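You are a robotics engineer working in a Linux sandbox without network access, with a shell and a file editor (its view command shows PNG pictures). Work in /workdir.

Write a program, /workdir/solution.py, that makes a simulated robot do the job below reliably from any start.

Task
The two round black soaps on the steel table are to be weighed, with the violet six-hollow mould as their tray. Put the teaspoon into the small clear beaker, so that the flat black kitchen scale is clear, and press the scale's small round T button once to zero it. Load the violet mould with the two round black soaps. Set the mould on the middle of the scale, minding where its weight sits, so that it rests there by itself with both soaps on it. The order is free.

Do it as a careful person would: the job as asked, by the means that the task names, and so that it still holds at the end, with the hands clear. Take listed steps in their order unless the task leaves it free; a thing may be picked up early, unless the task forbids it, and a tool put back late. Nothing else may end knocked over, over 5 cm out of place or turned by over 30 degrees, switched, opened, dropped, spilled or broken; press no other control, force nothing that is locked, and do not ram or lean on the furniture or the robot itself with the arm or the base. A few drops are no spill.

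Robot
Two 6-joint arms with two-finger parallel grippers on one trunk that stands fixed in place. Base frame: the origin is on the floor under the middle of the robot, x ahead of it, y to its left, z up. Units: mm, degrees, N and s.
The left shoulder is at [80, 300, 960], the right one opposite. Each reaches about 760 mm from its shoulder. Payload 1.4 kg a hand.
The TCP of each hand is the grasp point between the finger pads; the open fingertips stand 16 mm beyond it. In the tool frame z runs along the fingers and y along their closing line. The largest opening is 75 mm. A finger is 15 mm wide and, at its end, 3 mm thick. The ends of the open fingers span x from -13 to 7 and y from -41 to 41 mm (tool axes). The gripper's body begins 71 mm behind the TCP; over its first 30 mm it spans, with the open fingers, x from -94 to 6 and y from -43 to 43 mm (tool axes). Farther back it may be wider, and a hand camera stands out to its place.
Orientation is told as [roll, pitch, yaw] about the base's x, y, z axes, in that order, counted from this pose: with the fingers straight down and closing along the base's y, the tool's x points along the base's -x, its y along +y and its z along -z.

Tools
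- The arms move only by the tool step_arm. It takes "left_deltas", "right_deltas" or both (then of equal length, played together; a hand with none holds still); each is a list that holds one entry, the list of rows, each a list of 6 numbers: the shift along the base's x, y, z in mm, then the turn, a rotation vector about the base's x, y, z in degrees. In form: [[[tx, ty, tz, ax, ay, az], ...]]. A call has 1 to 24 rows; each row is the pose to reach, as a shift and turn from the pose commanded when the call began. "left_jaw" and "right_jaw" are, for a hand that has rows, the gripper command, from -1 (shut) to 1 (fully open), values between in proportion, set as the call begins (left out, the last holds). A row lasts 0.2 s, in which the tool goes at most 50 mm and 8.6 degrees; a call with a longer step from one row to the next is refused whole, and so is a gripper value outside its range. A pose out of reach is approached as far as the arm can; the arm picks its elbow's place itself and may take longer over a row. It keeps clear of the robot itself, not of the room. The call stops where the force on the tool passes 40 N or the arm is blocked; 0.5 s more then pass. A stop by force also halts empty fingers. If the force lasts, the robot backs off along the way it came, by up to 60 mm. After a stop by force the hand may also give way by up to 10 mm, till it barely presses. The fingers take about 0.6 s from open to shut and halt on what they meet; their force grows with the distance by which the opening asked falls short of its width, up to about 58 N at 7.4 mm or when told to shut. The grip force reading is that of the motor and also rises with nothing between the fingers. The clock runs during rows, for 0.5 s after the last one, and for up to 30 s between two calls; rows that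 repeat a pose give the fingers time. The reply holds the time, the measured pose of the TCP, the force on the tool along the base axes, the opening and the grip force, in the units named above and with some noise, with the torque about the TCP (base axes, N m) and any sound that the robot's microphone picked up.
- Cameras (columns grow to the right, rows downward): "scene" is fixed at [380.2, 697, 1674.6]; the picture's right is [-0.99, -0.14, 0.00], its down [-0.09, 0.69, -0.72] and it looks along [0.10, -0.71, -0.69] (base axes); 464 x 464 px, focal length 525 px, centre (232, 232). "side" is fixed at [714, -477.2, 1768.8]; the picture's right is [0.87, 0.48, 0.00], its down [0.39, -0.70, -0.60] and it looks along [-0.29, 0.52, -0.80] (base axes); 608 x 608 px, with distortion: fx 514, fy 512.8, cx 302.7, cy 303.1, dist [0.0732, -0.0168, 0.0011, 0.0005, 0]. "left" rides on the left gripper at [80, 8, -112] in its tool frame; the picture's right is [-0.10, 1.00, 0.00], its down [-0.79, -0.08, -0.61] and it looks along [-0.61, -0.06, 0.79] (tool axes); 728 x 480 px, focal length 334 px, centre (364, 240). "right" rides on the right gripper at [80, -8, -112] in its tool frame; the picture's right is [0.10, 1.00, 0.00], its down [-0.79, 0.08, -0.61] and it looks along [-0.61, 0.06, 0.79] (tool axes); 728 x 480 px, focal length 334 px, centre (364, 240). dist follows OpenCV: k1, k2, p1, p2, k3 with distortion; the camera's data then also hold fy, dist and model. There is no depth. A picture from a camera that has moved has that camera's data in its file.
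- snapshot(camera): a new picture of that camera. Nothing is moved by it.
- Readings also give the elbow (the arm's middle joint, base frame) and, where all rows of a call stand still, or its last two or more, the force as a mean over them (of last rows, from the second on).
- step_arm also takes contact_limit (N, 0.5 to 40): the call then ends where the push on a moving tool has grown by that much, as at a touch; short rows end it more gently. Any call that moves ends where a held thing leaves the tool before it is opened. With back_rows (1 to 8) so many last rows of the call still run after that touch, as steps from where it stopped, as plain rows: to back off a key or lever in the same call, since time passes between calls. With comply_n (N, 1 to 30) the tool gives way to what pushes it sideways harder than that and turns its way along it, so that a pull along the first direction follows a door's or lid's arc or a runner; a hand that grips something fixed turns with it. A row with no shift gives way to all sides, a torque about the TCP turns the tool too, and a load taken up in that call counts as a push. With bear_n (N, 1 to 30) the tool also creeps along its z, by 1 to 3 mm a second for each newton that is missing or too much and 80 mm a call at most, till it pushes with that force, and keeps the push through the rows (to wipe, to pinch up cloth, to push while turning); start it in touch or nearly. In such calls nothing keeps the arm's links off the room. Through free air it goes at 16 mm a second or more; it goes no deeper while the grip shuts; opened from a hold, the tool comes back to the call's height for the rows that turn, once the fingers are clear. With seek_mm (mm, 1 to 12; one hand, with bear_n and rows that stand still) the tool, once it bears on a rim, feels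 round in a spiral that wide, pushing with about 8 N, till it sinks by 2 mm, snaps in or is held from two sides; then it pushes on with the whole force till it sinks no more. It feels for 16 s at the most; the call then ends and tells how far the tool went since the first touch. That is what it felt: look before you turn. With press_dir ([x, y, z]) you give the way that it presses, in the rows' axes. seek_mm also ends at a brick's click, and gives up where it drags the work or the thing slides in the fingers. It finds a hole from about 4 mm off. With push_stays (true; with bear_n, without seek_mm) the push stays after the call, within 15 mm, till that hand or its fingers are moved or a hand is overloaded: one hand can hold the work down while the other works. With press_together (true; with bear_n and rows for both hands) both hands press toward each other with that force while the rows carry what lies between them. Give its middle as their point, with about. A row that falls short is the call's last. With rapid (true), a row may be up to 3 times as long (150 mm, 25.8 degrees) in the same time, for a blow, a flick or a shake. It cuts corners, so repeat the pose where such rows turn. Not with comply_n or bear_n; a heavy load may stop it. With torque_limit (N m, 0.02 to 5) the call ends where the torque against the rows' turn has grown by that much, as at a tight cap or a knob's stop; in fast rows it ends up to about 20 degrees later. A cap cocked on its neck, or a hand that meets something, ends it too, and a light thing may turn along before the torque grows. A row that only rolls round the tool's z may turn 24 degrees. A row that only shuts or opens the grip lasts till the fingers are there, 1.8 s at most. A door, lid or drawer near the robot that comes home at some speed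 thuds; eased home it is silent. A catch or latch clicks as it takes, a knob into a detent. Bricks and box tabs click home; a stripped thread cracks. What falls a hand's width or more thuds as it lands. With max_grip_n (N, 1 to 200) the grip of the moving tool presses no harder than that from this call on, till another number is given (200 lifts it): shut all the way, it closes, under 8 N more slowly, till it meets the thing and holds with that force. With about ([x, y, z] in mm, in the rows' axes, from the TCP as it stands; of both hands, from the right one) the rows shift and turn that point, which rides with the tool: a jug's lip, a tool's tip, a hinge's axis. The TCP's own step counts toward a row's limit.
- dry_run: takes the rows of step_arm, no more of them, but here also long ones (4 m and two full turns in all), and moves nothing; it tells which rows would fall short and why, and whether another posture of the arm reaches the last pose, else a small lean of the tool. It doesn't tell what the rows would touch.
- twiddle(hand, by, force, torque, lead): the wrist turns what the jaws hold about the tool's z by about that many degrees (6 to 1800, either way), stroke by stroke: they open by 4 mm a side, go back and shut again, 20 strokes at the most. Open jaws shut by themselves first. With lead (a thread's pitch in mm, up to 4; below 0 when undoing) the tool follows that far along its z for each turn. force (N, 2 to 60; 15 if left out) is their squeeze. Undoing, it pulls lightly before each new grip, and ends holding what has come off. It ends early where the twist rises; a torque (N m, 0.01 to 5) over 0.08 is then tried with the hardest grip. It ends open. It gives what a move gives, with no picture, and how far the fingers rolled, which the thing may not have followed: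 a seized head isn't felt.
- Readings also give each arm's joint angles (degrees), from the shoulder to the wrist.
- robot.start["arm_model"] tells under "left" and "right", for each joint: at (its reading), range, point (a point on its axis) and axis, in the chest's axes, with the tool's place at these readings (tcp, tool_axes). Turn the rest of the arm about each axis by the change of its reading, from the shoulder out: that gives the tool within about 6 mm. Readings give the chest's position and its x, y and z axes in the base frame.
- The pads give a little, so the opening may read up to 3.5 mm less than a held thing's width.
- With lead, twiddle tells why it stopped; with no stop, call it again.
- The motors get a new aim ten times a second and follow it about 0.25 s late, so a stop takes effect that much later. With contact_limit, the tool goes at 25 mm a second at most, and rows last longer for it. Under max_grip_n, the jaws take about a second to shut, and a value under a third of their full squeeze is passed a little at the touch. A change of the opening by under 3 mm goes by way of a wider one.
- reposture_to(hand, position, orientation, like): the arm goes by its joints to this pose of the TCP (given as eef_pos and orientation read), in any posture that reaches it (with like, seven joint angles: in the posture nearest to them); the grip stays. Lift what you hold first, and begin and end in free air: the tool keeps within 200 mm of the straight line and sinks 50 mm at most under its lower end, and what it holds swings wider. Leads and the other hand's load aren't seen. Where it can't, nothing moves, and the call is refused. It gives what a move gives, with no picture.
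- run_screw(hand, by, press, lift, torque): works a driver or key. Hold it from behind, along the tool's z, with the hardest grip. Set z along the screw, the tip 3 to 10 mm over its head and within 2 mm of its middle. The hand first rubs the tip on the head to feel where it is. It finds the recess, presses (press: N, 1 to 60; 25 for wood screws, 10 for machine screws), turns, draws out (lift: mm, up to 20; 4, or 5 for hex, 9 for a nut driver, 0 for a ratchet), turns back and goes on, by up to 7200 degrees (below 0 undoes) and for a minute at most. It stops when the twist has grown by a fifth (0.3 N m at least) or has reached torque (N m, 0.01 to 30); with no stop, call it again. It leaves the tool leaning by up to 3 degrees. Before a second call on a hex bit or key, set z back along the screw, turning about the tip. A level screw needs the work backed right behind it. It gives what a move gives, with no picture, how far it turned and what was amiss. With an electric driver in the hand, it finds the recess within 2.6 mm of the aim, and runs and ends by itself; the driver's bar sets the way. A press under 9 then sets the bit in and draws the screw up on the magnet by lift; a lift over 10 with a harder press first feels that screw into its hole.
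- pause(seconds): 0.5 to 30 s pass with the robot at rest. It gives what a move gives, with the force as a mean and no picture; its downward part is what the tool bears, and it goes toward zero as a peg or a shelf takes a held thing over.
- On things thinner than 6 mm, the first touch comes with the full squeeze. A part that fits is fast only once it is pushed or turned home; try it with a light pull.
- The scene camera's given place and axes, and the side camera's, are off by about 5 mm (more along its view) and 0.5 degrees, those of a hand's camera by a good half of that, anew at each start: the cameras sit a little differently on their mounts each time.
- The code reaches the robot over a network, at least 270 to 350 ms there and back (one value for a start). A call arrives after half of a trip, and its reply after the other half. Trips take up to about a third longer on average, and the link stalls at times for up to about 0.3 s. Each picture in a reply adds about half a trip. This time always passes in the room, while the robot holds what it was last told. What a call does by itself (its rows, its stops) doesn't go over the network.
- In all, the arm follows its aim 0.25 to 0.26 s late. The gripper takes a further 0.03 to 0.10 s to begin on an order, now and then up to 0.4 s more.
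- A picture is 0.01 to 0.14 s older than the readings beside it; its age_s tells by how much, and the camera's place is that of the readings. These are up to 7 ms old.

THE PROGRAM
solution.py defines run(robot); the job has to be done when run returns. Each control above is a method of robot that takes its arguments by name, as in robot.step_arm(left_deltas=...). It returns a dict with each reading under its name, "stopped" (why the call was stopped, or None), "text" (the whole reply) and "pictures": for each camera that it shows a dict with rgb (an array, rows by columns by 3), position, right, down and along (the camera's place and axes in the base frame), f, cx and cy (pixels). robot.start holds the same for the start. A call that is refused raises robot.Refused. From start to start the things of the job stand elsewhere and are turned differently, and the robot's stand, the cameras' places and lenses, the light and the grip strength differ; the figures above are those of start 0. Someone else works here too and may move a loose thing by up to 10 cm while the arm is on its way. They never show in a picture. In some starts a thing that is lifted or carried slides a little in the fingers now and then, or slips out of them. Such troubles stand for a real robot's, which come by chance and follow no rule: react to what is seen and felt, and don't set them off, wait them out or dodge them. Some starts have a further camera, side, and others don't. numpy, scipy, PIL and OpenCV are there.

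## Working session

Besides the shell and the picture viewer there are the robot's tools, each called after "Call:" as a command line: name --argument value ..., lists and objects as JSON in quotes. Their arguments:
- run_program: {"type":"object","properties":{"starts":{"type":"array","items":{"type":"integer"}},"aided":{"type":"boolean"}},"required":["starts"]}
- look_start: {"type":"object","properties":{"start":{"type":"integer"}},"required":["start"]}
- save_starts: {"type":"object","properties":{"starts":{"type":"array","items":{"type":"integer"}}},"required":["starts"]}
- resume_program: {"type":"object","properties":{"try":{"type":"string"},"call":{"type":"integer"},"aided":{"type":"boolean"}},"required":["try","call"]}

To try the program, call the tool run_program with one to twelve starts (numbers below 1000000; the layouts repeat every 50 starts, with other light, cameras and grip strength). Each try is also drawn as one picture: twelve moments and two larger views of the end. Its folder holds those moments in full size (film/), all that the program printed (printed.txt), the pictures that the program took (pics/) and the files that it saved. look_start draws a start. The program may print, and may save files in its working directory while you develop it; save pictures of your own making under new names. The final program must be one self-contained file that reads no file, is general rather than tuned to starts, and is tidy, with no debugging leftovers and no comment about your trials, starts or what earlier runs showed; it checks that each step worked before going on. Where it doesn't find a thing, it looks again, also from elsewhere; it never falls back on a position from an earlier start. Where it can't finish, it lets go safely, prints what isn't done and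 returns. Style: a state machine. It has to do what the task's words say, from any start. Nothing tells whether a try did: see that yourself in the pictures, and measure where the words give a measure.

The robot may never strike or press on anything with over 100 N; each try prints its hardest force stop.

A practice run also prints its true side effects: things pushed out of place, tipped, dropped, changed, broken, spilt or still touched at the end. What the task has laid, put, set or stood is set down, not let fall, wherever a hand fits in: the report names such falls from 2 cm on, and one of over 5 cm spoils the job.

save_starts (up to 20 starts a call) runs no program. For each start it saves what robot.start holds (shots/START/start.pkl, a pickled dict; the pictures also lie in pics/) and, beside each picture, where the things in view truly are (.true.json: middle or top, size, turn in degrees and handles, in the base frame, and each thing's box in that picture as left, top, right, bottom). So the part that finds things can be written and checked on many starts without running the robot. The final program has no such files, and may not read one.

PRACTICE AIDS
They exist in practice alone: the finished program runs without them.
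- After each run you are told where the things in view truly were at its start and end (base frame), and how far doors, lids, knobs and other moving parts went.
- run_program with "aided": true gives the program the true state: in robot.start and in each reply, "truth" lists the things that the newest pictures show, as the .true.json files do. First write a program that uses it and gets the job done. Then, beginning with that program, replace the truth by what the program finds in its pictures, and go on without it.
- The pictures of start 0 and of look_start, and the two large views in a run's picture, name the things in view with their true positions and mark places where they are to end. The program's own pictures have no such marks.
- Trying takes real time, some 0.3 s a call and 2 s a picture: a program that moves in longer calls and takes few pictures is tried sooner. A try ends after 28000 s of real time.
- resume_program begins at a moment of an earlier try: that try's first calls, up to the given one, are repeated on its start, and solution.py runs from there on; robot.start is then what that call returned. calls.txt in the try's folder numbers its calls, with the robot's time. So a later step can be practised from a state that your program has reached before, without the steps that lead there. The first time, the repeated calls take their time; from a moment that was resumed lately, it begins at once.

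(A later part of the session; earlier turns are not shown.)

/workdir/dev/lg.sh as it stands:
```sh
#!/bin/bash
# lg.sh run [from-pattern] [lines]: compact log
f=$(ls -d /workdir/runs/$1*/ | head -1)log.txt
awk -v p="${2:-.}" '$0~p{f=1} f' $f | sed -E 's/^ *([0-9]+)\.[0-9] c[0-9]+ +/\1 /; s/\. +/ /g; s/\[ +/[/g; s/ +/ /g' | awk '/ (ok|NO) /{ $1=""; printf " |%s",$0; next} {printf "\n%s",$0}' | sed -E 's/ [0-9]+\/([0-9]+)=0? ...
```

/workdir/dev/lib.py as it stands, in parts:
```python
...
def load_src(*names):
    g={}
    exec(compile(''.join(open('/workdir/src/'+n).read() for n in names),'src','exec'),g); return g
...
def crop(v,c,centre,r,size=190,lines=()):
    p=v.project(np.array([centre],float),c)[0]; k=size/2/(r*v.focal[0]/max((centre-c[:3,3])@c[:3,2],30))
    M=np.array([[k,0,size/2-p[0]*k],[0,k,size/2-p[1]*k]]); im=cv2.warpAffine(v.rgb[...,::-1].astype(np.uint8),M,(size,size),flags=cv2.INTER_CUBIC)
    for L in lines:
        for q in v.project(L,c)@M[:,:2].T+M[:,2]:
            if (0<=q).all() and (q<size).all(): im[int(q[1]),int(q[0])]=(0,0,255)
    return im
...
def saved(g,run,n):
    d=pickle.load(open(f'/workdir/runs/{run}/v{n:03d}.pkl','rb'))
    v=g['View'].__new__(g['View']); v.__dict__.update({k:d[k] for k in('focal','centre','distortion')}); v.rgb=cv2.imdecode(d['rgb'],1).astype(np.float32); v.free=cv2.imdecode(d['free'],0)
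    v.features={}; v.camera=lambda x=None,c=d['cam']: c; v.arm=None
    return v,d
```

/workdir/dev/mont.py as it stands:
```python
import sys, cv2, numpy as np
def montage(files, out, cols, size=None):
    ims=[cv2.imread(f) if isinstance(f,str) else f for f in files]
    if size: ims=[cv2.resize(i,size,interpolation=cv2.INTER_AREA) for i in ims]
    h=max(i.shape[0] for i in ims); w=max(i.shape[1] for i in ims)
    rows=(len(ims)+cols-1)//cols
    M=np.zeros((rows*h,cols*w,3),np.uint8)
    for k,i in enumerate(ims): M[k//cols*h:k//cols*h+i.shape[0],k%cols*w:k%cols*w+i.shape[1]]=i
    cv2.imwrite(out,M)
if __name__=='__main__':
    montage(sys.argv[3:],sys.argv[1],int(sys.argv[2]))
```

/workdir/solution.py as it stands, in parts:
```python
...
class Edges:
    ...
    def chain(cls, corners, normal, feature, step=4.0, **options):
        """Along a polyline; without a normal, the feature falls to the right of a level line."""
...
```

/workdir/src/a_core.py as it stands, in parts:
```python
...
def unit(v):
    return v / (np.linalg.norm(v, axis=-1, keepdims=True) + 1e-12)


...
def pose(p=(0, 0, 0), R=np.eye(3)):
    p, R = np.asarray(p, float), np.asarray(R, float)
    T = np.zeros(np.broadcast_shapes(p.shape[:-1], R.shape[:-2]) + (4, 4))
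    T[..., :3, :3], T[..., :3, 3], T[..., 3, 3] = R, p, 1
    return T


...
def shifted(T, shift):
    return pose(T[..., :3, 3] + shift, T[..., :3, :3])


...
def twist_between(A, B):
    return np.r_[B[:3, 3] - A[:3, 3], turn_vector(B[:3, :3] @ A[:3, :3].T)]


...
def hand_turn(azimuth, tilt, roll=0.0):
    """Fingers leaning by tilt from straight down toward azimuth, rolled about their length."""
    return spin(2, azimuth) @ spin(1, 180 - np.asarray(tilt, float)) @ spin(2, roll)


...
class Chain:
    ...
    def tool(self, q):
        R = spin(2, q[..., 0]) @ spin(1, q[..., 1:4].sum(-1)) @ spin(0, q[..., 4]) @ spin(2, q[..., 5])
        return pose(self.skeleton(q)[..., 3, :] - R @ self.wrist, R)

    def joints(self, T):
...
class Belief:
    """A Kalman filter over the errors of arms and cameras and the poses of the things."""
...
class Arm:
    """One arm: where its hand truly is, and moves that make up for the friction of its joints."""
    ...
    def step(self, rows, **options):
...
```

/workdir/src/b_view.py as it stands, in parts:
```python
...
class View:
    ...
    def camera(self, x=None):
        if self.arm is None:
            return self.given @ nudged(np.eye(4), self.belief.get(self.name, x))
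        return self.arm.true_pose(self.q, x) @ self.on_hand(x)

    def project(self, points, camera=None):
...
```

```bash
cd /workdir; dev/lg.sh 016_start4 clear_scale 75; echo; echo ------; dev/lg.sh 016_start9 clear_scale 75
```

```text
42 ===== clear_scale 
48 r 4r [286 -340 1059.] tilt 12 miss [-3.7 0.4 -0.5] 0.4 w 75.1 F 4 mg 8 tz -0 
48 -- take left spoon
52 l 14r [551 67 960.] tilt 32 miss [1.1 -0.3 2.7] 0.7 w 22.2 F 6 mg 0 tz -2 
52 pic 14 left | ok mould n60 .95 s6 [-6.1 -2.1] -0 | ok scale n112 .93 s5 [-4 -2.1] 0 | ok spoon n90 .81 s1 [-5.7 -3.4] -1
54 l 2r [561 61 934.] tilt 34 miss [1.1 -0.9 -9.6] 1.3 w 22.2 F 15 mg 6 tz 7 [-0 -2.5 2.8 -1.7 -0.1 0.1] [0.1 -1.2 1 -0.7 0 -0 ] [0.2 -0.6 0.4 -0.4 0.2 -0.2]
55 l 1r [559 63 945.] tilt 35 miss [-1.2 1 1.9] 0.3 w 22.2 F 8 mg 9 tz 10 
55 pic 15 left | ok mould n54 .87 s5 [-6.4 -2.2] -0 | ok scale n107 .94 s15 [-4.7 -1.9] 0 | ok spoon n86 .74 s1 [-6.3 -3.1] -1
57 l 1r [559 63 942.] tilt 35 miss [-0.9 1.1 -2 ] 0.4 w 22.2 F 4 mg 10 tz 8 
59 l 1r [559 62 945.] tilt 35 miss [-1.1 0.3 0.2] 0.3 w 22.2 F 12 mg 10 tz 7 
60 l 3r [561 61 936.] tilt 35 miss [0.8 -0.7 3.7] 0.7 w 22.2 F 8 mg 11 tz 7 T
62 l 2r [561 61 935.] tilt 36 miss [1 -1 6.7] 0.7 w 22.2 F 5 mg 12 tz 7 T
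64 l jaw 0 -> 7.4
66 held spoon in hand off [4.6 1.2 -1.2] yaw 12.0 11 tilt 1 2 w 7.4
66 l 3r [563 61 968.] tilt 37 miss [1.2 -0.5 8.5] 1.1 w 7.4 F 11 mg 8 tz 3 
66 ===== insert_spoon 
72 held spoon in hand off [5.4 1.7 -3.1] yaw -32.0 -32 tilt 77 76 w 7.4
76 held spoon in hand off [4.1 2.7 -2.8] yaw 3.0 -28 tilt 90 90 w 7.4
76 l 36r [505 300 1139.] tilt 55 miss [-1.4 0.6 1.5] 0.5 w 7.4 F 6 mg 1 tz 3 
81 r 14r [303 29 1182.] tilt 45 miss [1.4 3.8 0.5] 0.2 w 75.1 F 4 mg 9 tz -2 
81 pic 19 right | ok scale n74 .99 s2 [-4.3 -1.7] 0 | NO beaker n97 .31 s2 [-3.6 -0.5]
81 cand beaker [(0.14, [514.0, 308.0, 900.0])]
81 ===== recover the beaker is not where it was
88 held spoon in hand off [4.6 3.5 -3.7] yaw -15.0 -16 tilt 38 36 w 7.4
92 held spoon in hand off [7.1 2.3 1 ] yaw 12.0 11 tilt 1 0 w 7.4
92 l 35r [560 61 946.] tilt 35 miss [-0.1 -0.7 -3.5] 0.5 w 7.4 F 16 mg 1 tz 6 
92 -- set_down left
94 held spoon in hand off [6.2 2.4 -2.1] yaw 12.0 11 tilt 2 0 w 7.4
94 l 1r [560 62 945.] tilt 35 miss [0.8 0.3 0.3] 0.3 w 7.4 F 8 mg 10 tz 5 
96 held spoon in hand off [5.7 3.3 -2.4] yaw 12.0 11 tilt 1 1 w 7.4
96 l 3r [561 62 937.] tilt 35 miss [1.2 -0.2 3.3] 0.5 w 7.4 F 9 mg 11 tz 5 T
98 held spoon in hand off [5.9 3.1 -1.2] yaw 12.0 11 tilt 1 1 w 7.4
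98 l 2r [562 61 935.] tilt 36 miss [1.9 -1 2.9] 0.9 w 7.4 F 6 mg 12 tz 5 T
102 l jaw 22 -> 22.5
103 l 4r [559 61 990.] tilt 36 miss [-1.1 -0.1 -3.8] 0.2 w 22.5 F 7 mg -1 tz -13 
106 l 7r [547 68 1082.] tilt 44 miss [-4 2.3 -8.5] 2.5 w 22.5 F 7 mg 3 tz -0 
106 -- find beaker
110 r 14r [288 -340 1059.] tilt 12 miss [-1.7 -0.4 -0.7] 0.6 w 75.1 F 3 mg 8 tz -1 
113 l 8r [427 304 1087.] tilt 24 miss [-2 -0.9 -0.9] 0.7 w 74.8 F 7 mg 4 tz 1 
113 pic 25 left | ok mould n56 1.00 s0 [-6.4 -1.9] -0 | ok scale n121 .79 s3 [-4.2 -1.8] 0 | ok spoon n64 .75 s0 [-6.9 -3.9] -2
113 cand beaker [(0.79, [512.0, 307.0, 900.0]), (0.79, [512.0, 308.0, 900.0]), (0.77, [512.0, 307.0, 900.0])] | ok beaker n105 .86 s0 [-3.8 -0.4]
113 -- find spoon
116 l 9r [508 110 1051.] tilt 35 miss [-0.8 -1 2.7] 0.1 w 74.8 F 8 mg 1 tz -2 
116 pic 26 left | ok mould n243 .89 s2 [-6.4 -1.6] -0 | ok scale n102 .84 s2 [-4.2 -1.6] 0 | ok soap 1 n52 .73 s0 [-7.8 -3.4] | ok spoon n100 .78 s0 [-6.5 -3.6] -2
116 ===== make_room 
116 ===== clear_scale 
116 -- take left spoon
123 l 6r [547 70 944.] tilt 30 miss [-2.6 2.6 -12.8] 1.9 w 22.3 F 9 mg 0 tz 7 [-0.1 0.3 -3.3 1 0 -0 ] [-0 0.2 -2 1.1 0 -0 ] [-0.2 0.6 -0.4 0.4 -0.3 -0.3]
123 pic 27 left | ok mould n56 .95 s11 [-6.3 -1.7] -0 | ok scale n116 .96 s5 [-4.1 -1.6] -0 | ok spoon n63 .68 s1 [-6.2 -4.5] -2
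125 l 2r [561 62 942.] tilt 35 miss [0.9 0.2 -2.5] 0.6 w 22.3 F 14 mg 7 tz 7 
125 pic 28 left | ok mould n54 .91 s18 [-6.3 -1.9] -0 | ok scale n106 .98 s9 [-4.2 -1.6] -0 | ok spoon n87 .62 s1 [-6.2 -4.3] -1
127 l 1r [560 62 947.] tilt 35 miss [-0.3 0.4 2.4] 0.4 w 22.3 F 8 mg 11 tz 6 
128 l 1r [560 62 952.] tilt 36 miss [-0.2 0.3 7.2] 0.7 w 22.3 F 2 mg 11 tz 1 
130 l 1r [560 62 945.] tilt 35 miss [-1 -0.4 0.6] 0.1 w 22.3 F 2 mg 11 tz -2 
131 l 1r [561 63 945.] tilt 35 miss [-0.1 1.3 0.5] 0.2 w 22.3 F 2 mg 11 tz -2 
133 l 3r [561 62 937.] tilt 36 miss [0.7 -0.3 4.2] 0.6 w 22.2 F 13 mg 11 tz -2 T
134 l 2r [561 62 935.] tilt 36 miss [0.6 -0.2 6.8] 0.7 w 22.2 F 12 mg 13 tz -2 T
137 l jaw 0 -> 7.3
138 held spoon in hand off [7.5 1.1 -1.9] yaw 11.0 11 tilt 3 1 w 7.3
138 l 3r [562 63 962.] tilt 36 miss [0.5 0.3 1.6] 0.1 w 7.3 F 8 mg 9 tz -3 
138 ===== insert_spoon 
145 held spoon in hand off [8.9 1.9 -0.8] yaw -34.0 -34 tilt 73 71 w 7.3
149 held spoon in hand off [8.9 4.7 -0.8] yaw -83.0 -151 tilt 90 90 w 7.3
149 l 36r [507 299 1135.] tilt 55 miss [0.7 -0.4 -2.5] 0.5 w 7.3 F 8 mg 3 tz 1 
154 r 14r [305 27 1183.] tilt 45 miss [2.8 1.2 0.5] 0.6 w 75.1 F 10 mg 9 tz -0 
154 pic 32 right | ok scale n77 .96 s1 [-4.2 -1.7] -0 | NO beaker n96 .42 s1 [-3.6 -0.1]
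154 cand beaker [(0.19, [514.0, 308.0, 900.0])]
154 ===== recover the beaker is not where it was
160 held spoon in hand off [8.8 2.9 -1.8] yaw -16.0 -17 tilt 39 36 w 7.3
164 held spoon in hand off [8.8 2.5 -3 ] yaw 11.0 11 tilt 3 0 w 7.3
164 l 36r [561 61 947.] tilt 35 miss [0.3 -1.1 -2.7] 0.4 w 7.3 F 13 mg 1 tz 2 
164 -- set_down left
166 held spoon in hand off [7 0.4 -3 ] yaw 11.0 11 tilt 4 0 w 7.3
166 l 1r [560 64 942.] tilt 35 miss [-0.5 1.4 -2.8] 0.5 w 7.3 F 11 mg 10 tz 4 

------

40 ===== clear_scale 
45 r 3r [289 -338 1060.] tilt 12 miss [-0.7 2.2 0.1] 0.2 w 75.1 F 4 mg 5 tz -0 
45 -- take left spoon
48 l 9r [542 154 982.] tilt 22 miss [1.8 3.1 -2.8] 0.1 w 21.9 F 5 mg 4 tz 1 
48 pic 14 left | NO mould n12 .75 s2 [1.7 1.4] -0 | ok scale n67 1.00 s6 [4.2 0.6] 0 | ok beaker n43 .60 s1 [6.1 1.8] | ok spoon n60 1.00 s0 [5.9 1 ] 1
50 l 2r [540 153 944.] tilt 22 miss [-1 2.5 -1.4] 0.5 w 21.9 F 9 mg 10 tz 1 
51 l 1r [538 149 946.] tilt 22 miss [-3.6 -1 0.9] 0.6 w 21.9 F 6 mg 13 tz 0 
53 l 1r [541 151 946.] tilt 22 miss [0 0.2 1.2] 0.2 w 21.9 F 6 mg 13 tz 0 
53 pic 15 left | ok scale n65 1.00 s2 [4.3 0.5] 0 | ok spoon n59 .98 s0 [5.7 0.9] 1
54 l 1r [540 150 941.] tilt 22 miss [-1.2 -0.5 -4.3] 0.3 w 21.9 F 3 mg 13 tz 2 
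56 l 1r [541 150 944.] tilt 22 miss [-0.5 -0.4 -1.3] 0.2 w 21.9 F 5 mg 13 tz 3 
57 l 1r [542 151 946.] tilt 22 miss [0.6 0.1 0.9] 0.3 w 21.9 F 1 mg 13 tz 2 
58 l 3r [542 150 940.] tilt 23 miss [0.7 -0.3 7.2] 0.5 w 21.9 F 10 mg 13 tz 2 T
60 l 3r [542 150 940.] tilt 23 miss [0.6 -0.3 10.9] 1.1 w 21.9 F 9 mg 14 tz 2 T [-0.1 0.9 0.7 -0.5 -0.4 -0 ] [-0.1 -0 -0.4 0 0 -0.1] [0.1 0.6 0.4 -0.4 -0.2 0.2]
62 l jaw 0 -> 0.9
62 ===== recover the spoon is not held well (0.9 mm)
65 l jaw 30 -> 29.9
66 l 4r [545 148 994.] tilt 25 miss [-0.5 -0.2 2.7] 0.2 w 30.1 F 6 mg 7 tz 1 
66 -- find spoon
69 l 7r [433 160 1064.] tilt 26 miss [2.3 -0.8 -0.4] 0.6 w 74.7 F 1 mg 9 tz 1 
69 pic 16 left | ok mould n266 .90 s1 [2.3 1.1] -0 | ok scale n133 .80 s1 [4.4 0.5] 0 | ok soap 1 n53 .70 s1 [0.9 -0.1] | NO soap 2 n13 .69 s0 [1.4 0.9] | ok beaker n84 .65 s1 [6 1.6] | ok spoon n100 .80 s13 [1.1 0.4] 1
69 ===== make_room 
69 ===== clear_scale 
69 -- take left spoon
76 l 6r [539 150 954.] tilt 20 miss [-1.2 1.4 -7.2] 1.5 w 22.2 F 4 mg 0 tz 3 
76 pic 17 left | NO mould n33 .00 s0 [3.3 -0.5] -0 | NO scale n64 .33 s3 [5.4 -1.2] 0 | ok spoon n58 .98 s4 [0.9 0.8] 1
78 l 1r [546 148 960.] tilt 25 miss [5.9 -0.9 14.9] 3.3 w 22.0 F 9 mg 9 tz -4 [-0 2 -0.5 1.8 -0 -0 ] [-0.1 0.3 0.4 0.5 -0 -0.1] [0.2 0.6 -0.1 0.4 0.3 0.2]
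79 l 1r [536 149 941.] tilt 21 miss [-4.1 0 -3 ] 1.2 w 22.0 F 7 mg 9 tz -3 
80 l 1r [540 148 947.] tilt 22 miss [-0.2 -0.5 2.5] 0.1 w 22.0 F 3 mg 9 tz -3 
81 l 1r [541 149 941.] tilt 22 miss [0.1 0.4 -3.6] 0.2 w 22.0 F 8 mg 9 tz -1 
81 pic 18 left | ok mould n29 .93 s5 [3.4 -0.6] -0 | ok scale n64 1.00 s0 [5.4 -1.5] 0 | NO spoon n71 .18 s12 [0.5 0.7] 0
81 ===== recover the spoon is not where it was
84 l 4r [539 149 994.] tilt 24 miss [0.7 0.5 -6 ] 0.6 w 22.0 F 5 mg -0 tz 2 
84 -- find spoon
86 l 6r [423 168 1053.] tilt 23 miss [-2.9 1.8 -10 ] 2.4 w 74.7 F 4 mg 4 tz 7 [-0.2 -1 -0.6 -0.8 -0.1 -0 ] [-0.2 -0.5 -0.7 -0.1 -0.1 -0 ] [-0.2 -0.6 -0.2 -0.4 -0.3 0.2]
86 pic 19 left | ok mould n262 .90 s1 [3.5 -0.6] -0 | ok scale n126 .80 s1 [5.4 -1.5] 0 | ok soap 1 n53 .72 s0 [1.9 -1.9] | NO soap 2 n12 1.00 s0 [2.6 -0.9] | ok beaker n92 .72 s1 [6.9 -0.5] | NO spoon n100 .41 s9 [0.5 0.7] 1
86 cand spoon [(0.78, [511.0, 136.0, 917.0]), (0.38, [453.0, 18.0, 917.0]), (0.38, [450.0, 18.0, 917.0])] | ok spoon n100 .87 s0 [7.6 -1.2] -0
86 ===== make_room 
86 ===== clear_scale 
86 -- take left spoon
95 l 5r [545 144 988.] tilt 23 miss [-1.4 0.5 3.8] 0.3 w 33.2 F 14 mg 5 tz -0 
95 pic 20 left | NO mould n17 .88 s5 [3.4 -0.6] -0 | ok scale n71 .99 s4 [5.4 -1.5] 0 | NO beaker n43 .51 s0 [6.7 -0.5] | ok spoon n58 1.00 s1 [7.2 -0.9] -0
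97 l 3r [549 144 942.] tilt 22 miss [3.3 -0.4 -2 ] 0.3 w 22.0 F 8 mg 9 tz 2 
99 l 1r [544 143 942.] tilt 22 miss [-1.3 -0.8 -1.8] 0.4 w 22.0 F 5 mg 13 tz 3 
99 pic 21 left | ok scale n65 1.00 s6 [5.4 -1.6] 0 | NO beaker n30 .73 s0 [6.7 -0.6] | ok spoon n72 .97 s1 [6.8 -1 ] -0
101 l 1r [545 144 945.] tilt 22 miss [0.5 0.3 0.5] 0.2 w 22.0 F 4 mg 13 tz 3 
102 l 3r [545 144 938.] tilt 23 miss [-0.2 0.2 5.9] 0.8 w 22.0 F 6 mg 13 tz 3 T
104 l 2r [544 143 938.] tilt 23 miss [-0.7 -1.4 9.4] 0.9 w 22.0 F 8 mg 15 tz 3 T [0.2 1.1 -0 -0.2 0 0.2] [-0.1 -0.5 0.4 -0.1 0.1 0.1] [0.1 0.6 0.4 -0.4 -0.3 -0.1]
106 l jaw 0 -> 7.1
108 held spoon in hand off [6 -2.3 -0.7] yaw -171.0 -170 tilt 8 1 w 7.1
108 l 3r [543 144 962.] tilt 23 miss [-1.4 0.3 0.8] 0.2 w 7.1 F 11 mg 12 tz 2 
108 ===== insert_spoon 
114 held spoon in hand off [4.8 -1.2 3.6] yaw 130.0 133 tilt 70 71 w 7.1
115 held spoon in hand off [5.1 -0.7 3.1] yaw 133.0 136 tilt 69 70 w 7.1
115 l 24r [603 319 1121.] tilt 90 miss [-0.6 0.3 -2.5] 0.4 w 7.1 F 2 mg 13 tz -0 
120 r 13r [345 35 1176.] tilt 41 miss [1.3 -2.5 1.8] 0.5 w 75.1 F 2 mg 0 tz -6 
120 pic 25 right | ok scale n78 .97 s1 [5.4 -1.6] 0 | NO beaker n97 .27 s0 [6.7 -0.6]
120 cand beaker [(0.12, [589.0, 332.0, 900.0])]
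120 ===== recover the beaker is not where it was
126 held spoon in hand off [6.1 -2.6 -1.1] yaw -171.0 -170 tilt 8 0 w 7.1
126 l 23r [545 144 945.] tilt 22 miss [-0.3 -0.6 -4.2] 0.3 w 7.1 F 1 mg 7 tz 1 
126 -- set_down left
128 held spoon in hand off [7 -0.3 -1.6] yaw -171.0 -170 tilt 8 0 w 7.1
128 l 1r [545 145 942.] tilt 22 miss [0.2 0.9 -1.7] 0.1 w 7.1 F 2 mg 13 tz 2 
130 held spoon in hand off [6.2 -2 -0.7] yaw -171.0 -170 tilt 8 0 w 7.1
130 l 1r [545 143 945.] tilt 22 miss [-0.3 -0.9 1.4] 0.2 w 7.1 F 4 mg 13 tz 3 
131 held spoon in hand off [6.5 -1.4 -1.1] yaw -171.0 -170 tilt 8 0 w 7.2
131 l 1r [546 145 945.] tilt 22 miss [0.8 0.8 1 ] 0.3 w 7.2 F 6 mg 13 tz 3 
133 held spoon in hand off [6.2 -2.4 -0.8] yaw -171.0 -170 tilt 8 0 w 7.2
133 l 1r [544 144 941.] tilt 22 miss [-1.2 -0.4 -2.6] 0.3 w 7.2 F 3 mg 13 tz 3 
135 held spoon in hand off [6.7 -1.4 -1.7] yaw -171.0 -170 tilt 9 1 w 7.2
135 l 3r [546 144 938.] tilt 23 miss [0.9 -0.2 4.8] 0.7 w 7.2 F 11 mg 13 tz 3 T
137 held spoon in hand off [6.8 -1.2 -0.6] yaw -171.0 -170 tilt 9 1 w 7.2
137 l 2r [546 144 937.] tilt 23 miss [1 0.1 4.7] 0.7 w 7.2 F 3 mg 14 tz 3 T
```

```bash
cd /workdir/dev; cat > t4.py <<'E'
from lib import *
from mont import montage
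g=load_src('a_core.py','b_view.py','c_room.py','d_things.py')
ims=[]
for run,n in (('016_start4',19),('016_start9',25)):
    v,d=saved(g,run,n); im=v.rgb[...,::-1].copy(); im[v.free==0]*=.6; im=im.astype(np.uint8)
    for e in g['BEAKER_EDGES']:
        for q in v.project(g['apply'](d['places']['beaker'],e.points)): im[int(q[1]),int(q[0])]=(0,0,255)
    ims.append(im)
montage(ims,'m.png',2)
E
python3 t4.py; sed -n 1,3p ../runs/016_start4/calls.txt; cat exp_head.py | head -40
```

```text
1 2.0 s step_arm
2 4.0 s step_arm
3 5.5 s step_arm

import pickle
np.set_printoptions(precision=1,suppress=True,linewidth=170)
HOLLOWS=[(x,y) for x in(-40.5,40.5) for y in(-79,0,79)]
MOULD=[Edges.chain(rounded_box([0,0,30],86,125.5,12),None,'violet',5)]+[Edges.chain(ring([x,y,30],33)[::-1],None,'violet',5) for x,y in HOLLOWS]
LOG=[]
class X_:
    def __init__(s,robot):
        s.robot=robot; s.b=Belief(); s.arm={h:Arm(robot,s.b,h) for h in HANDS}; s.truth={}
        for t in robot.start['truth']: s.truth.setdefault(t['name'].split()[-1],[]).append(t)
        s.b.set('table',900,[.01]); m=s.truth['mould'][0]; s.b.set('mould',[*m['centre'][:2],0,m['yaw']],[.01]*4)
        for h in HANDS: print('fingers',View(h,robot.start['pictures'][h],s.b,s.arm[h]).fit_fingers(), s.b.get(h+' mount'))
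    def look(s,h,coarse=False,fit=True):
        r=s.robot.snapshot(camera=h); s.last=r
        if h not in HANDS or not fit: return r
        v=View(h,r['pictures'][h],s.b,s.arm[h]); v.hide_fingers(); T=s.arm[h].true_pose()
        sh=v.fit_thing('mould',MOULD,coarse=coarse); print('look',h,round(sh,2),round(v.surprise,1),'moved',twist_between(T,s.arm[h].true_pose()),'err',twist_between(s.arm[h].reading,s.arm[h].true_pose()))
        return r
    def go(s,h,p,R,speed=30,**kw):
        a=s.arm[h]; path=a.line_to(pose(p,R),speed); m=a.chain.margin(path).min()
        st=a.follow(path,**kw); s.rep(h,p,f'm{m:.0f} {st or ""}')
    def rep(s,h,p=None,t=''):
        a=s.arm[h]; T=a.true_pose(); print(a.reply['t'],h,T[:3,3],'' if p is None else T[:3,3]-p,'F',a.force,'w',a.width,a.reply[h+'_grasp_force'],t,[l for l in a.reply['text'].split('\n') if 'sound' in l or 'reach' in l or 'heard' in l] or '')
    def dump(s,h,tag=''):
        a=s.arm[h]; steps=np.vstack([np.zeros(6),np.eye(6)*0.01]); T=a.chain.tool(a.q+steps); J=np.array([twist_between(T[0],t) for t in T[1:]])/0.01
        tau=np.degrees(J[:,:3]/1000)@a.force+J[:,3:]@np.array(a.reply[h+'_ft_torque'])
        LOG.append((tag,a.aim.copy(),a.q.copy(),tau,a.droop(a.q),a.trim.copy())); pickle.dump(LOG,open('log.pkl','wb'))
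        f=lambda v: np.array2string(v,precision=2); print('   ',tag,'aim-q',f(a.aim-a.q),'tau',f(tau),'droop',f(a.droop(a.q)),'trim',f(a.trim),'tilt',round(np.degrees(np.arccos(-a.true_pose()[2,2])),1))
    def things(s,*names):
        print('  truth',[(t['name'].split()[-1],t.get('centre'),t.get('yaw'),t.get('tilt')) for t in s.last['truth'] if t['name'].split()[-1] in names])
    def rise(s):
        for h in HANDS:
            a=s.arm[h]; s.go(h,a.reading[:3,3]+[0,0,135],hand_turn(0,12))
```

View /workdir/dev/m.png

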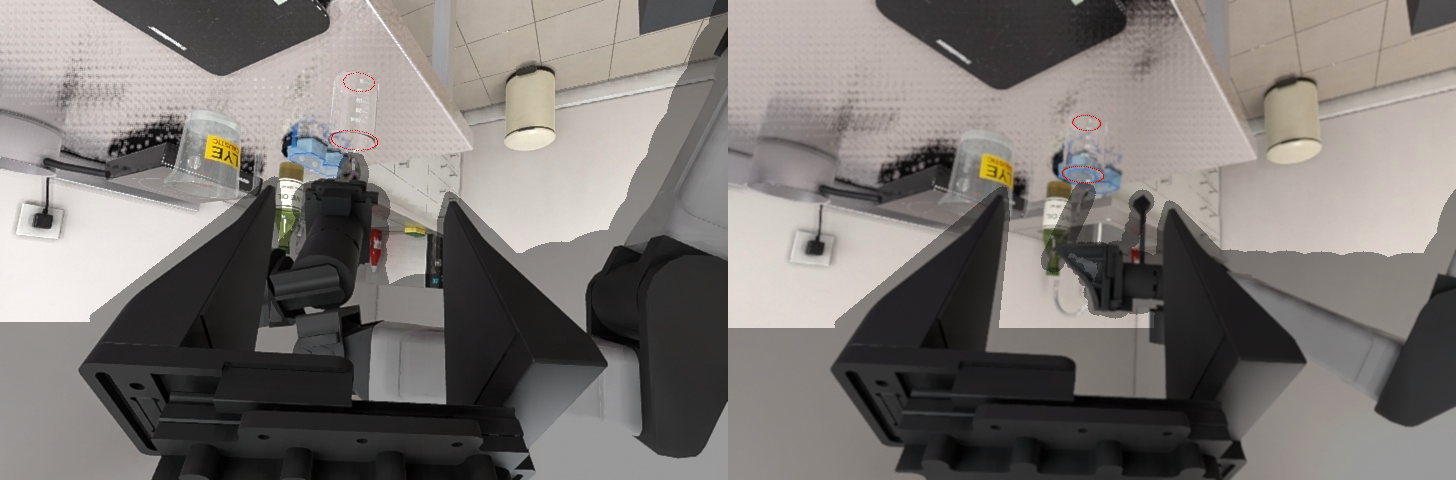

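```bash
cd /workdir/dev; cat > t4.py <<'E'
from lib import *
from mont import montage
g=load_src('a_core.py','b_view.py','c_room.py','d_things.py')
ims=[]
for run,ns in (('016_start4',(19,20,25,32)),('016_start9',(25,26,16))):
  for n in ns:
    v,d=saved(g,run,n); c=d['places']['beaker'][:3,3]+[0,0,60]
    im=crop(v,v.camera(),c,95,300); cv2.putText(im,f"{d['camera']} {n}",(4,14),0,.5,(0,0,255)); ims.append(im)
montage(ims,'m.png',4)
E
python3 t4.py; ls ../runs/016_start4/pics | head -50 | tr '\n' ' '
```

```text
000_left.json 000_left.png 000_right.json 000_right.png 000_scene.json 000_scene.png 000_side.json 000_side.png 006_scene.json 006_scene.png 007_side.json 007_side.png 009_left.json 009_left.png 011_scene.json 011_scene.png 012_side.json 012_side.png 014_left.json 014_left.png 017_left.json 017_left.png 019_left.json 019_left.png 023_right.json 023_right.png 024_scene.json 024_scene.png 025_side.json 025_side.png 027_right.json 027_right.png 030_right.json 030_right.png 034_left.json 034_left.png 038_left.json 038_left.png 047_side.json 047_side.png 050_side.json 050_side.png 052_side.json 052_side.png 055_right.json 055_right.png 058_side.json 058_side.png 060_side.json 060_side.png Traceback (most recent call last):
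  File "/workdir/dev/t4.py", line 7, in <module>
    v,d=saved(g,run,n); c=d['places']['beaker'][:3,3]+[0,0,60]
        ~~~~~^^^^^^^^^
  File "/workdir/dev/lib.py", line 47, in saved
    d=pickle.load(open(f'/workdir/runs/{run}/v{n:03d}.pkl','rb'))
                  ~~~~^^^^^^^^^^^^^^^^^^^^^^^^^^^^^^^^^^^^^^^^^^
FileNotFoundError: [Errno 2] No such file or directory: '/workdir/runs/016_start4/v020.pkl'
```

```bash
cd /workdir/dev; cat > t4.py <<'E'
from lib import *
from mont import montage
g=load_src('a_core.py','b_view.py','c_room.py','d_things.py')
ims=[]
for run,ns in (('016_start4',(19,25)),('016_start9',(25,16))):
  for n in ns:
    v,d=saved(g,run,n); c=d['places']['beaker'][:3,3]+[0,0,60]
    im=crop(v,v.camera(),c,95,300); cv2.putText(im,f"{d['camera']} {n}",(4,14),0,.5,(0,0,255)); ims.append(im)
  for n in (4,5):
    v,_=saved(g,run,n)
    if _['camera']=='side':
        fs=sorted(glob.glob(f'../runs/{run}/pics/*_side.png')); 
        from itertools import takewhile
        k=int(sorted(glob.glob(f'../runs/{run}/pics/*_right.png'))[4].split('/')[-1][:3]); f=[f for f in fs if int(f.split('/')[-1][:3])<k][-1]
        v.rgb=cv2.imread(f)[...,::-1].astype(np.float32)
    im=crop(v,v.camera(),c,95,300); cv2.putText(im,f"{_['camera']} {n}",(4,14),0,.5,(0,0,255)); ims.append(im)
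montage(ims,'m.png',4)
E
python3 t4.py
```

```text
(no output)
```

View /workdir/dev/m.png

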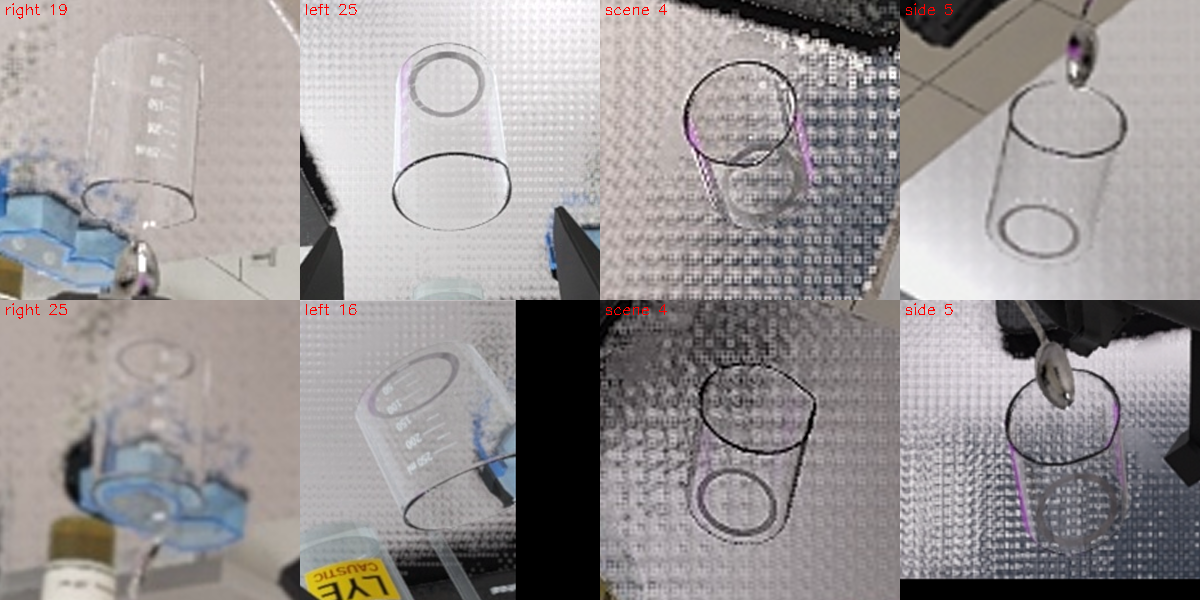

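```bash
cd /workdir; cat > dev/e6.py <<'E'

np.set_printoptions(precision=1,suppress=True,linewidth=170)
def run(robot):
    b=Belief(); a=Arm(robot,b,'left')
    def raw(T,n=4):
        B=a.cmd; w=twist_between(B,T); a.step([w*k/n for k in range(1,n+1)]+[w]); a.cmd=T
        return [l for l in a.reply['text'].split('\n') if 'reach' in l or 'short' in l]
    a.cmd=a.reading
    raw(pose(a.reading[:3,3]+[0,0,135],hand_turn(0,12)),6)
    base=pose([500,300,1040],hand_turn(0,30)); raw(base,8); print('base',a.chain.joints(base),twist_between(base,a.reading))
    for el in (30,20,14,10,6,3,-1,-3):
        lo,hi=0,300
        for _ in range(30):
            m=(lo+hi)/2
            if a.chain.joints(shifted(base,m*unit(np.array([1,0,.3]))))[2]>el: lo=m
            else: hi=m
        T=shifted(base,m*unit(np.array([1,0,.3]))); x=raw(T); e1=twist_between(T,a.reading); q=a.q.copy(); raw(base)
        print(el,round(m),'there',e1,'elbow',q[2].round(1),'back',twist_between(base,a.reading),x)
    for pitch in (75,85,89,92,97):
        q=a.chain.joints(base); q[1]-=25; q[2]+=35; q[3]=pitch-90+a.chain.limits[3,1]; T=a.chain.tool(q); x=raw(T,10); e1=twist_between(T,a.reading); raw(base,10)
        print('wrist',pitch-90,'there',e1,'back',twist_between(base,a.reading),x)
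    print(a.chain.limits.T)
E
cat src/a_core.py dev/e6.py > solution.py
```

```text
(no output)
```

Call:
run_program --starts '[4]' --aided true

```text
start 4: the program ran to its end; ended at 65 s after 28 calls; force stops 0; side effects: none; picture: runs/017_start4/film.png
truly, at the start (base frame, mm): teaspoon middle [612.0, 74.0, 925.0], turned 12.0 degrees; lab beaker middle [515.0, 307.0, 947.0], turned -51.0 degrees; kitchen scale tare button middle [484.0, 45.0, 919.0], slid to -0.0 (shut 0.0, open 2.0); round charcoal soap middle [480.0, -330.0, 912.0], turned -90.0 degrees; left violet soap mould middle [520.0, -130.0, 915.0], turned 0.0 degrees; round charcoal soap middle [600.0, -330.0, 912.0], turned -90.0 degrees; kitchen scale pan top [588.0, 100.0, 918.0], turned -90.0 degrees; kitchen scale middle [570.0, 100.0, 909.0], turned -90.0 degrees
truly, at the end (base frame, mm): teaspoon middle [612.0, 74.0, 925.0], turned 12.0 degrees; lab beaker middle [515.0, 307.0, 947.0], turned -51.0 degrees; kitchen scale tare button middle [484.0, 45.0, 919.0], slid to -0.0 (shut 0.0, open 2.0); round charcoal soap middle [480.0, -330.0, 912.0], turned -90.0 degrees; left violet soap mould middle [520.0, -130.0, 915.0], turned 0.0 degrees; round charcoal soap middle [600.0, -330.0, 912.0], turned -90.0 degrees; kitchen scale pan top [588.0, 100.0, 918.0], turned -90.0 degrees; kitchen scale middle [570.0, 100.0, 909.0], turned -90.0 degrees; splash goggles middle [766.0, 491.0, 919.0], turned -87.0 degrees; jug of lye solution middle [840.0, 300.0, 972.0], turned 110.0 degrees
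truly, parts that move: kitchen scale tare button slides from 0 (shut) to 2 (open) mm: -0 at the start, -0 to -0 on the way, -0 at the end
base [ 0.  20.8 54.6 74.6 -0.   0. ] [-3.4 -1.   1.1  0.1  0.1  0.1]
30 44 there [-0.6 -0.1  3.2  0.1 -0.6  0.2] elbow 30.6 back [-0.2 -0.6 -4.1  0.1  0.8  0.1] []
20 55 there [-1.8  0.   3.7  0.1 -0.7  0.2] elbow 22.2 back [ 0.4 -0.5 -4.5  0.1  0.8  0.1] []
14 59 there [ 0.  -0.2 -1.5  0.1  0.1  0.1] elbow 15.0 back [-0.3 -0.3 -5.7  0.1  1.   0.1] []
10 61 there [-0.2 -1.2  3.9  0.1 -0.6  0.1] elbow 10.2 back [2.6 0.2 0.2 0.1 0.  0.1] []
6 62 there [ 0.1 -0.1  7.1  0.1 -1.3  0.2] elbow 8.2 back [ 2.6 -0.4  1.3  0.1 -0.2  0.2] []
3 63 there [ 1.4 -0.5  6.1  0.1 -1.4  0.2] elbow 6.3 back [ 3.5  0.   1.1  0.1 -0.2  0.2] []
-1 65 there [-0.6 -0.5  3.8  0.1 -1.1  0.2] elbow 3.4 back [ 1.   0.1 -0.5  0.1  0.2  0.1] []
-3 70 there [-5.4  0.   5.4  0.1 -1.6  0.2] elbow 4.8 back [-5.8 -0.6 -2.3  0.1 -0.1  0.1] ['left hand out of reach, approached as far as the arm can: row 4 (row 4: joint 4 at its end (1 is at the shoulder); short by 8.0 mm and 0.0 degrees)']
wrist -15 there [-5.6 -0.2 -2.8  0.1 -0.1 -0.1] back [-11.5   0.7  -1.5   0.1   0.1   0.1] []
wrist -5 there [-5.2  0.7 -2.5  0.1  0.  -0. ] back [-11.2   0.2  -0.5   0.1   0.2   0. ] []
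wrist -1 there [-4.5 -0.1 -1.8  0.1  0.   0.2] back [-10.5  -0.1  -2.5   0.1   0.3   0. ] []
wrist 2 there [13.4 -0.4 -1.5  0.1 -3.  -0. ] back [ 8.4 -0.6  0.8 -0.1 -2.8  0.1] ['left hand out of reach, approached as far as the arm can: row 10 (row 10: joint 4 at its end (1 is at the shoulder); short by 19.0 mm and 3.0 degrees)']
wrist 7 there [60.   0.4 -2.   0.  -9.9  0.1] back [54.3 -0.8  1.7  0.1 -9.8  0.1] ['left hand out of reach, approached as far as the arm can: row 9 (row 9: joint 4 at its end (1 is at the shoulder); short by 16.0 mm and 3.0 degrees)']
[[-120.   -88.     4.   -74.3  -88.  -118. ]
 [ 120.   118.   161.3  101.7   88.   118. ]]
```

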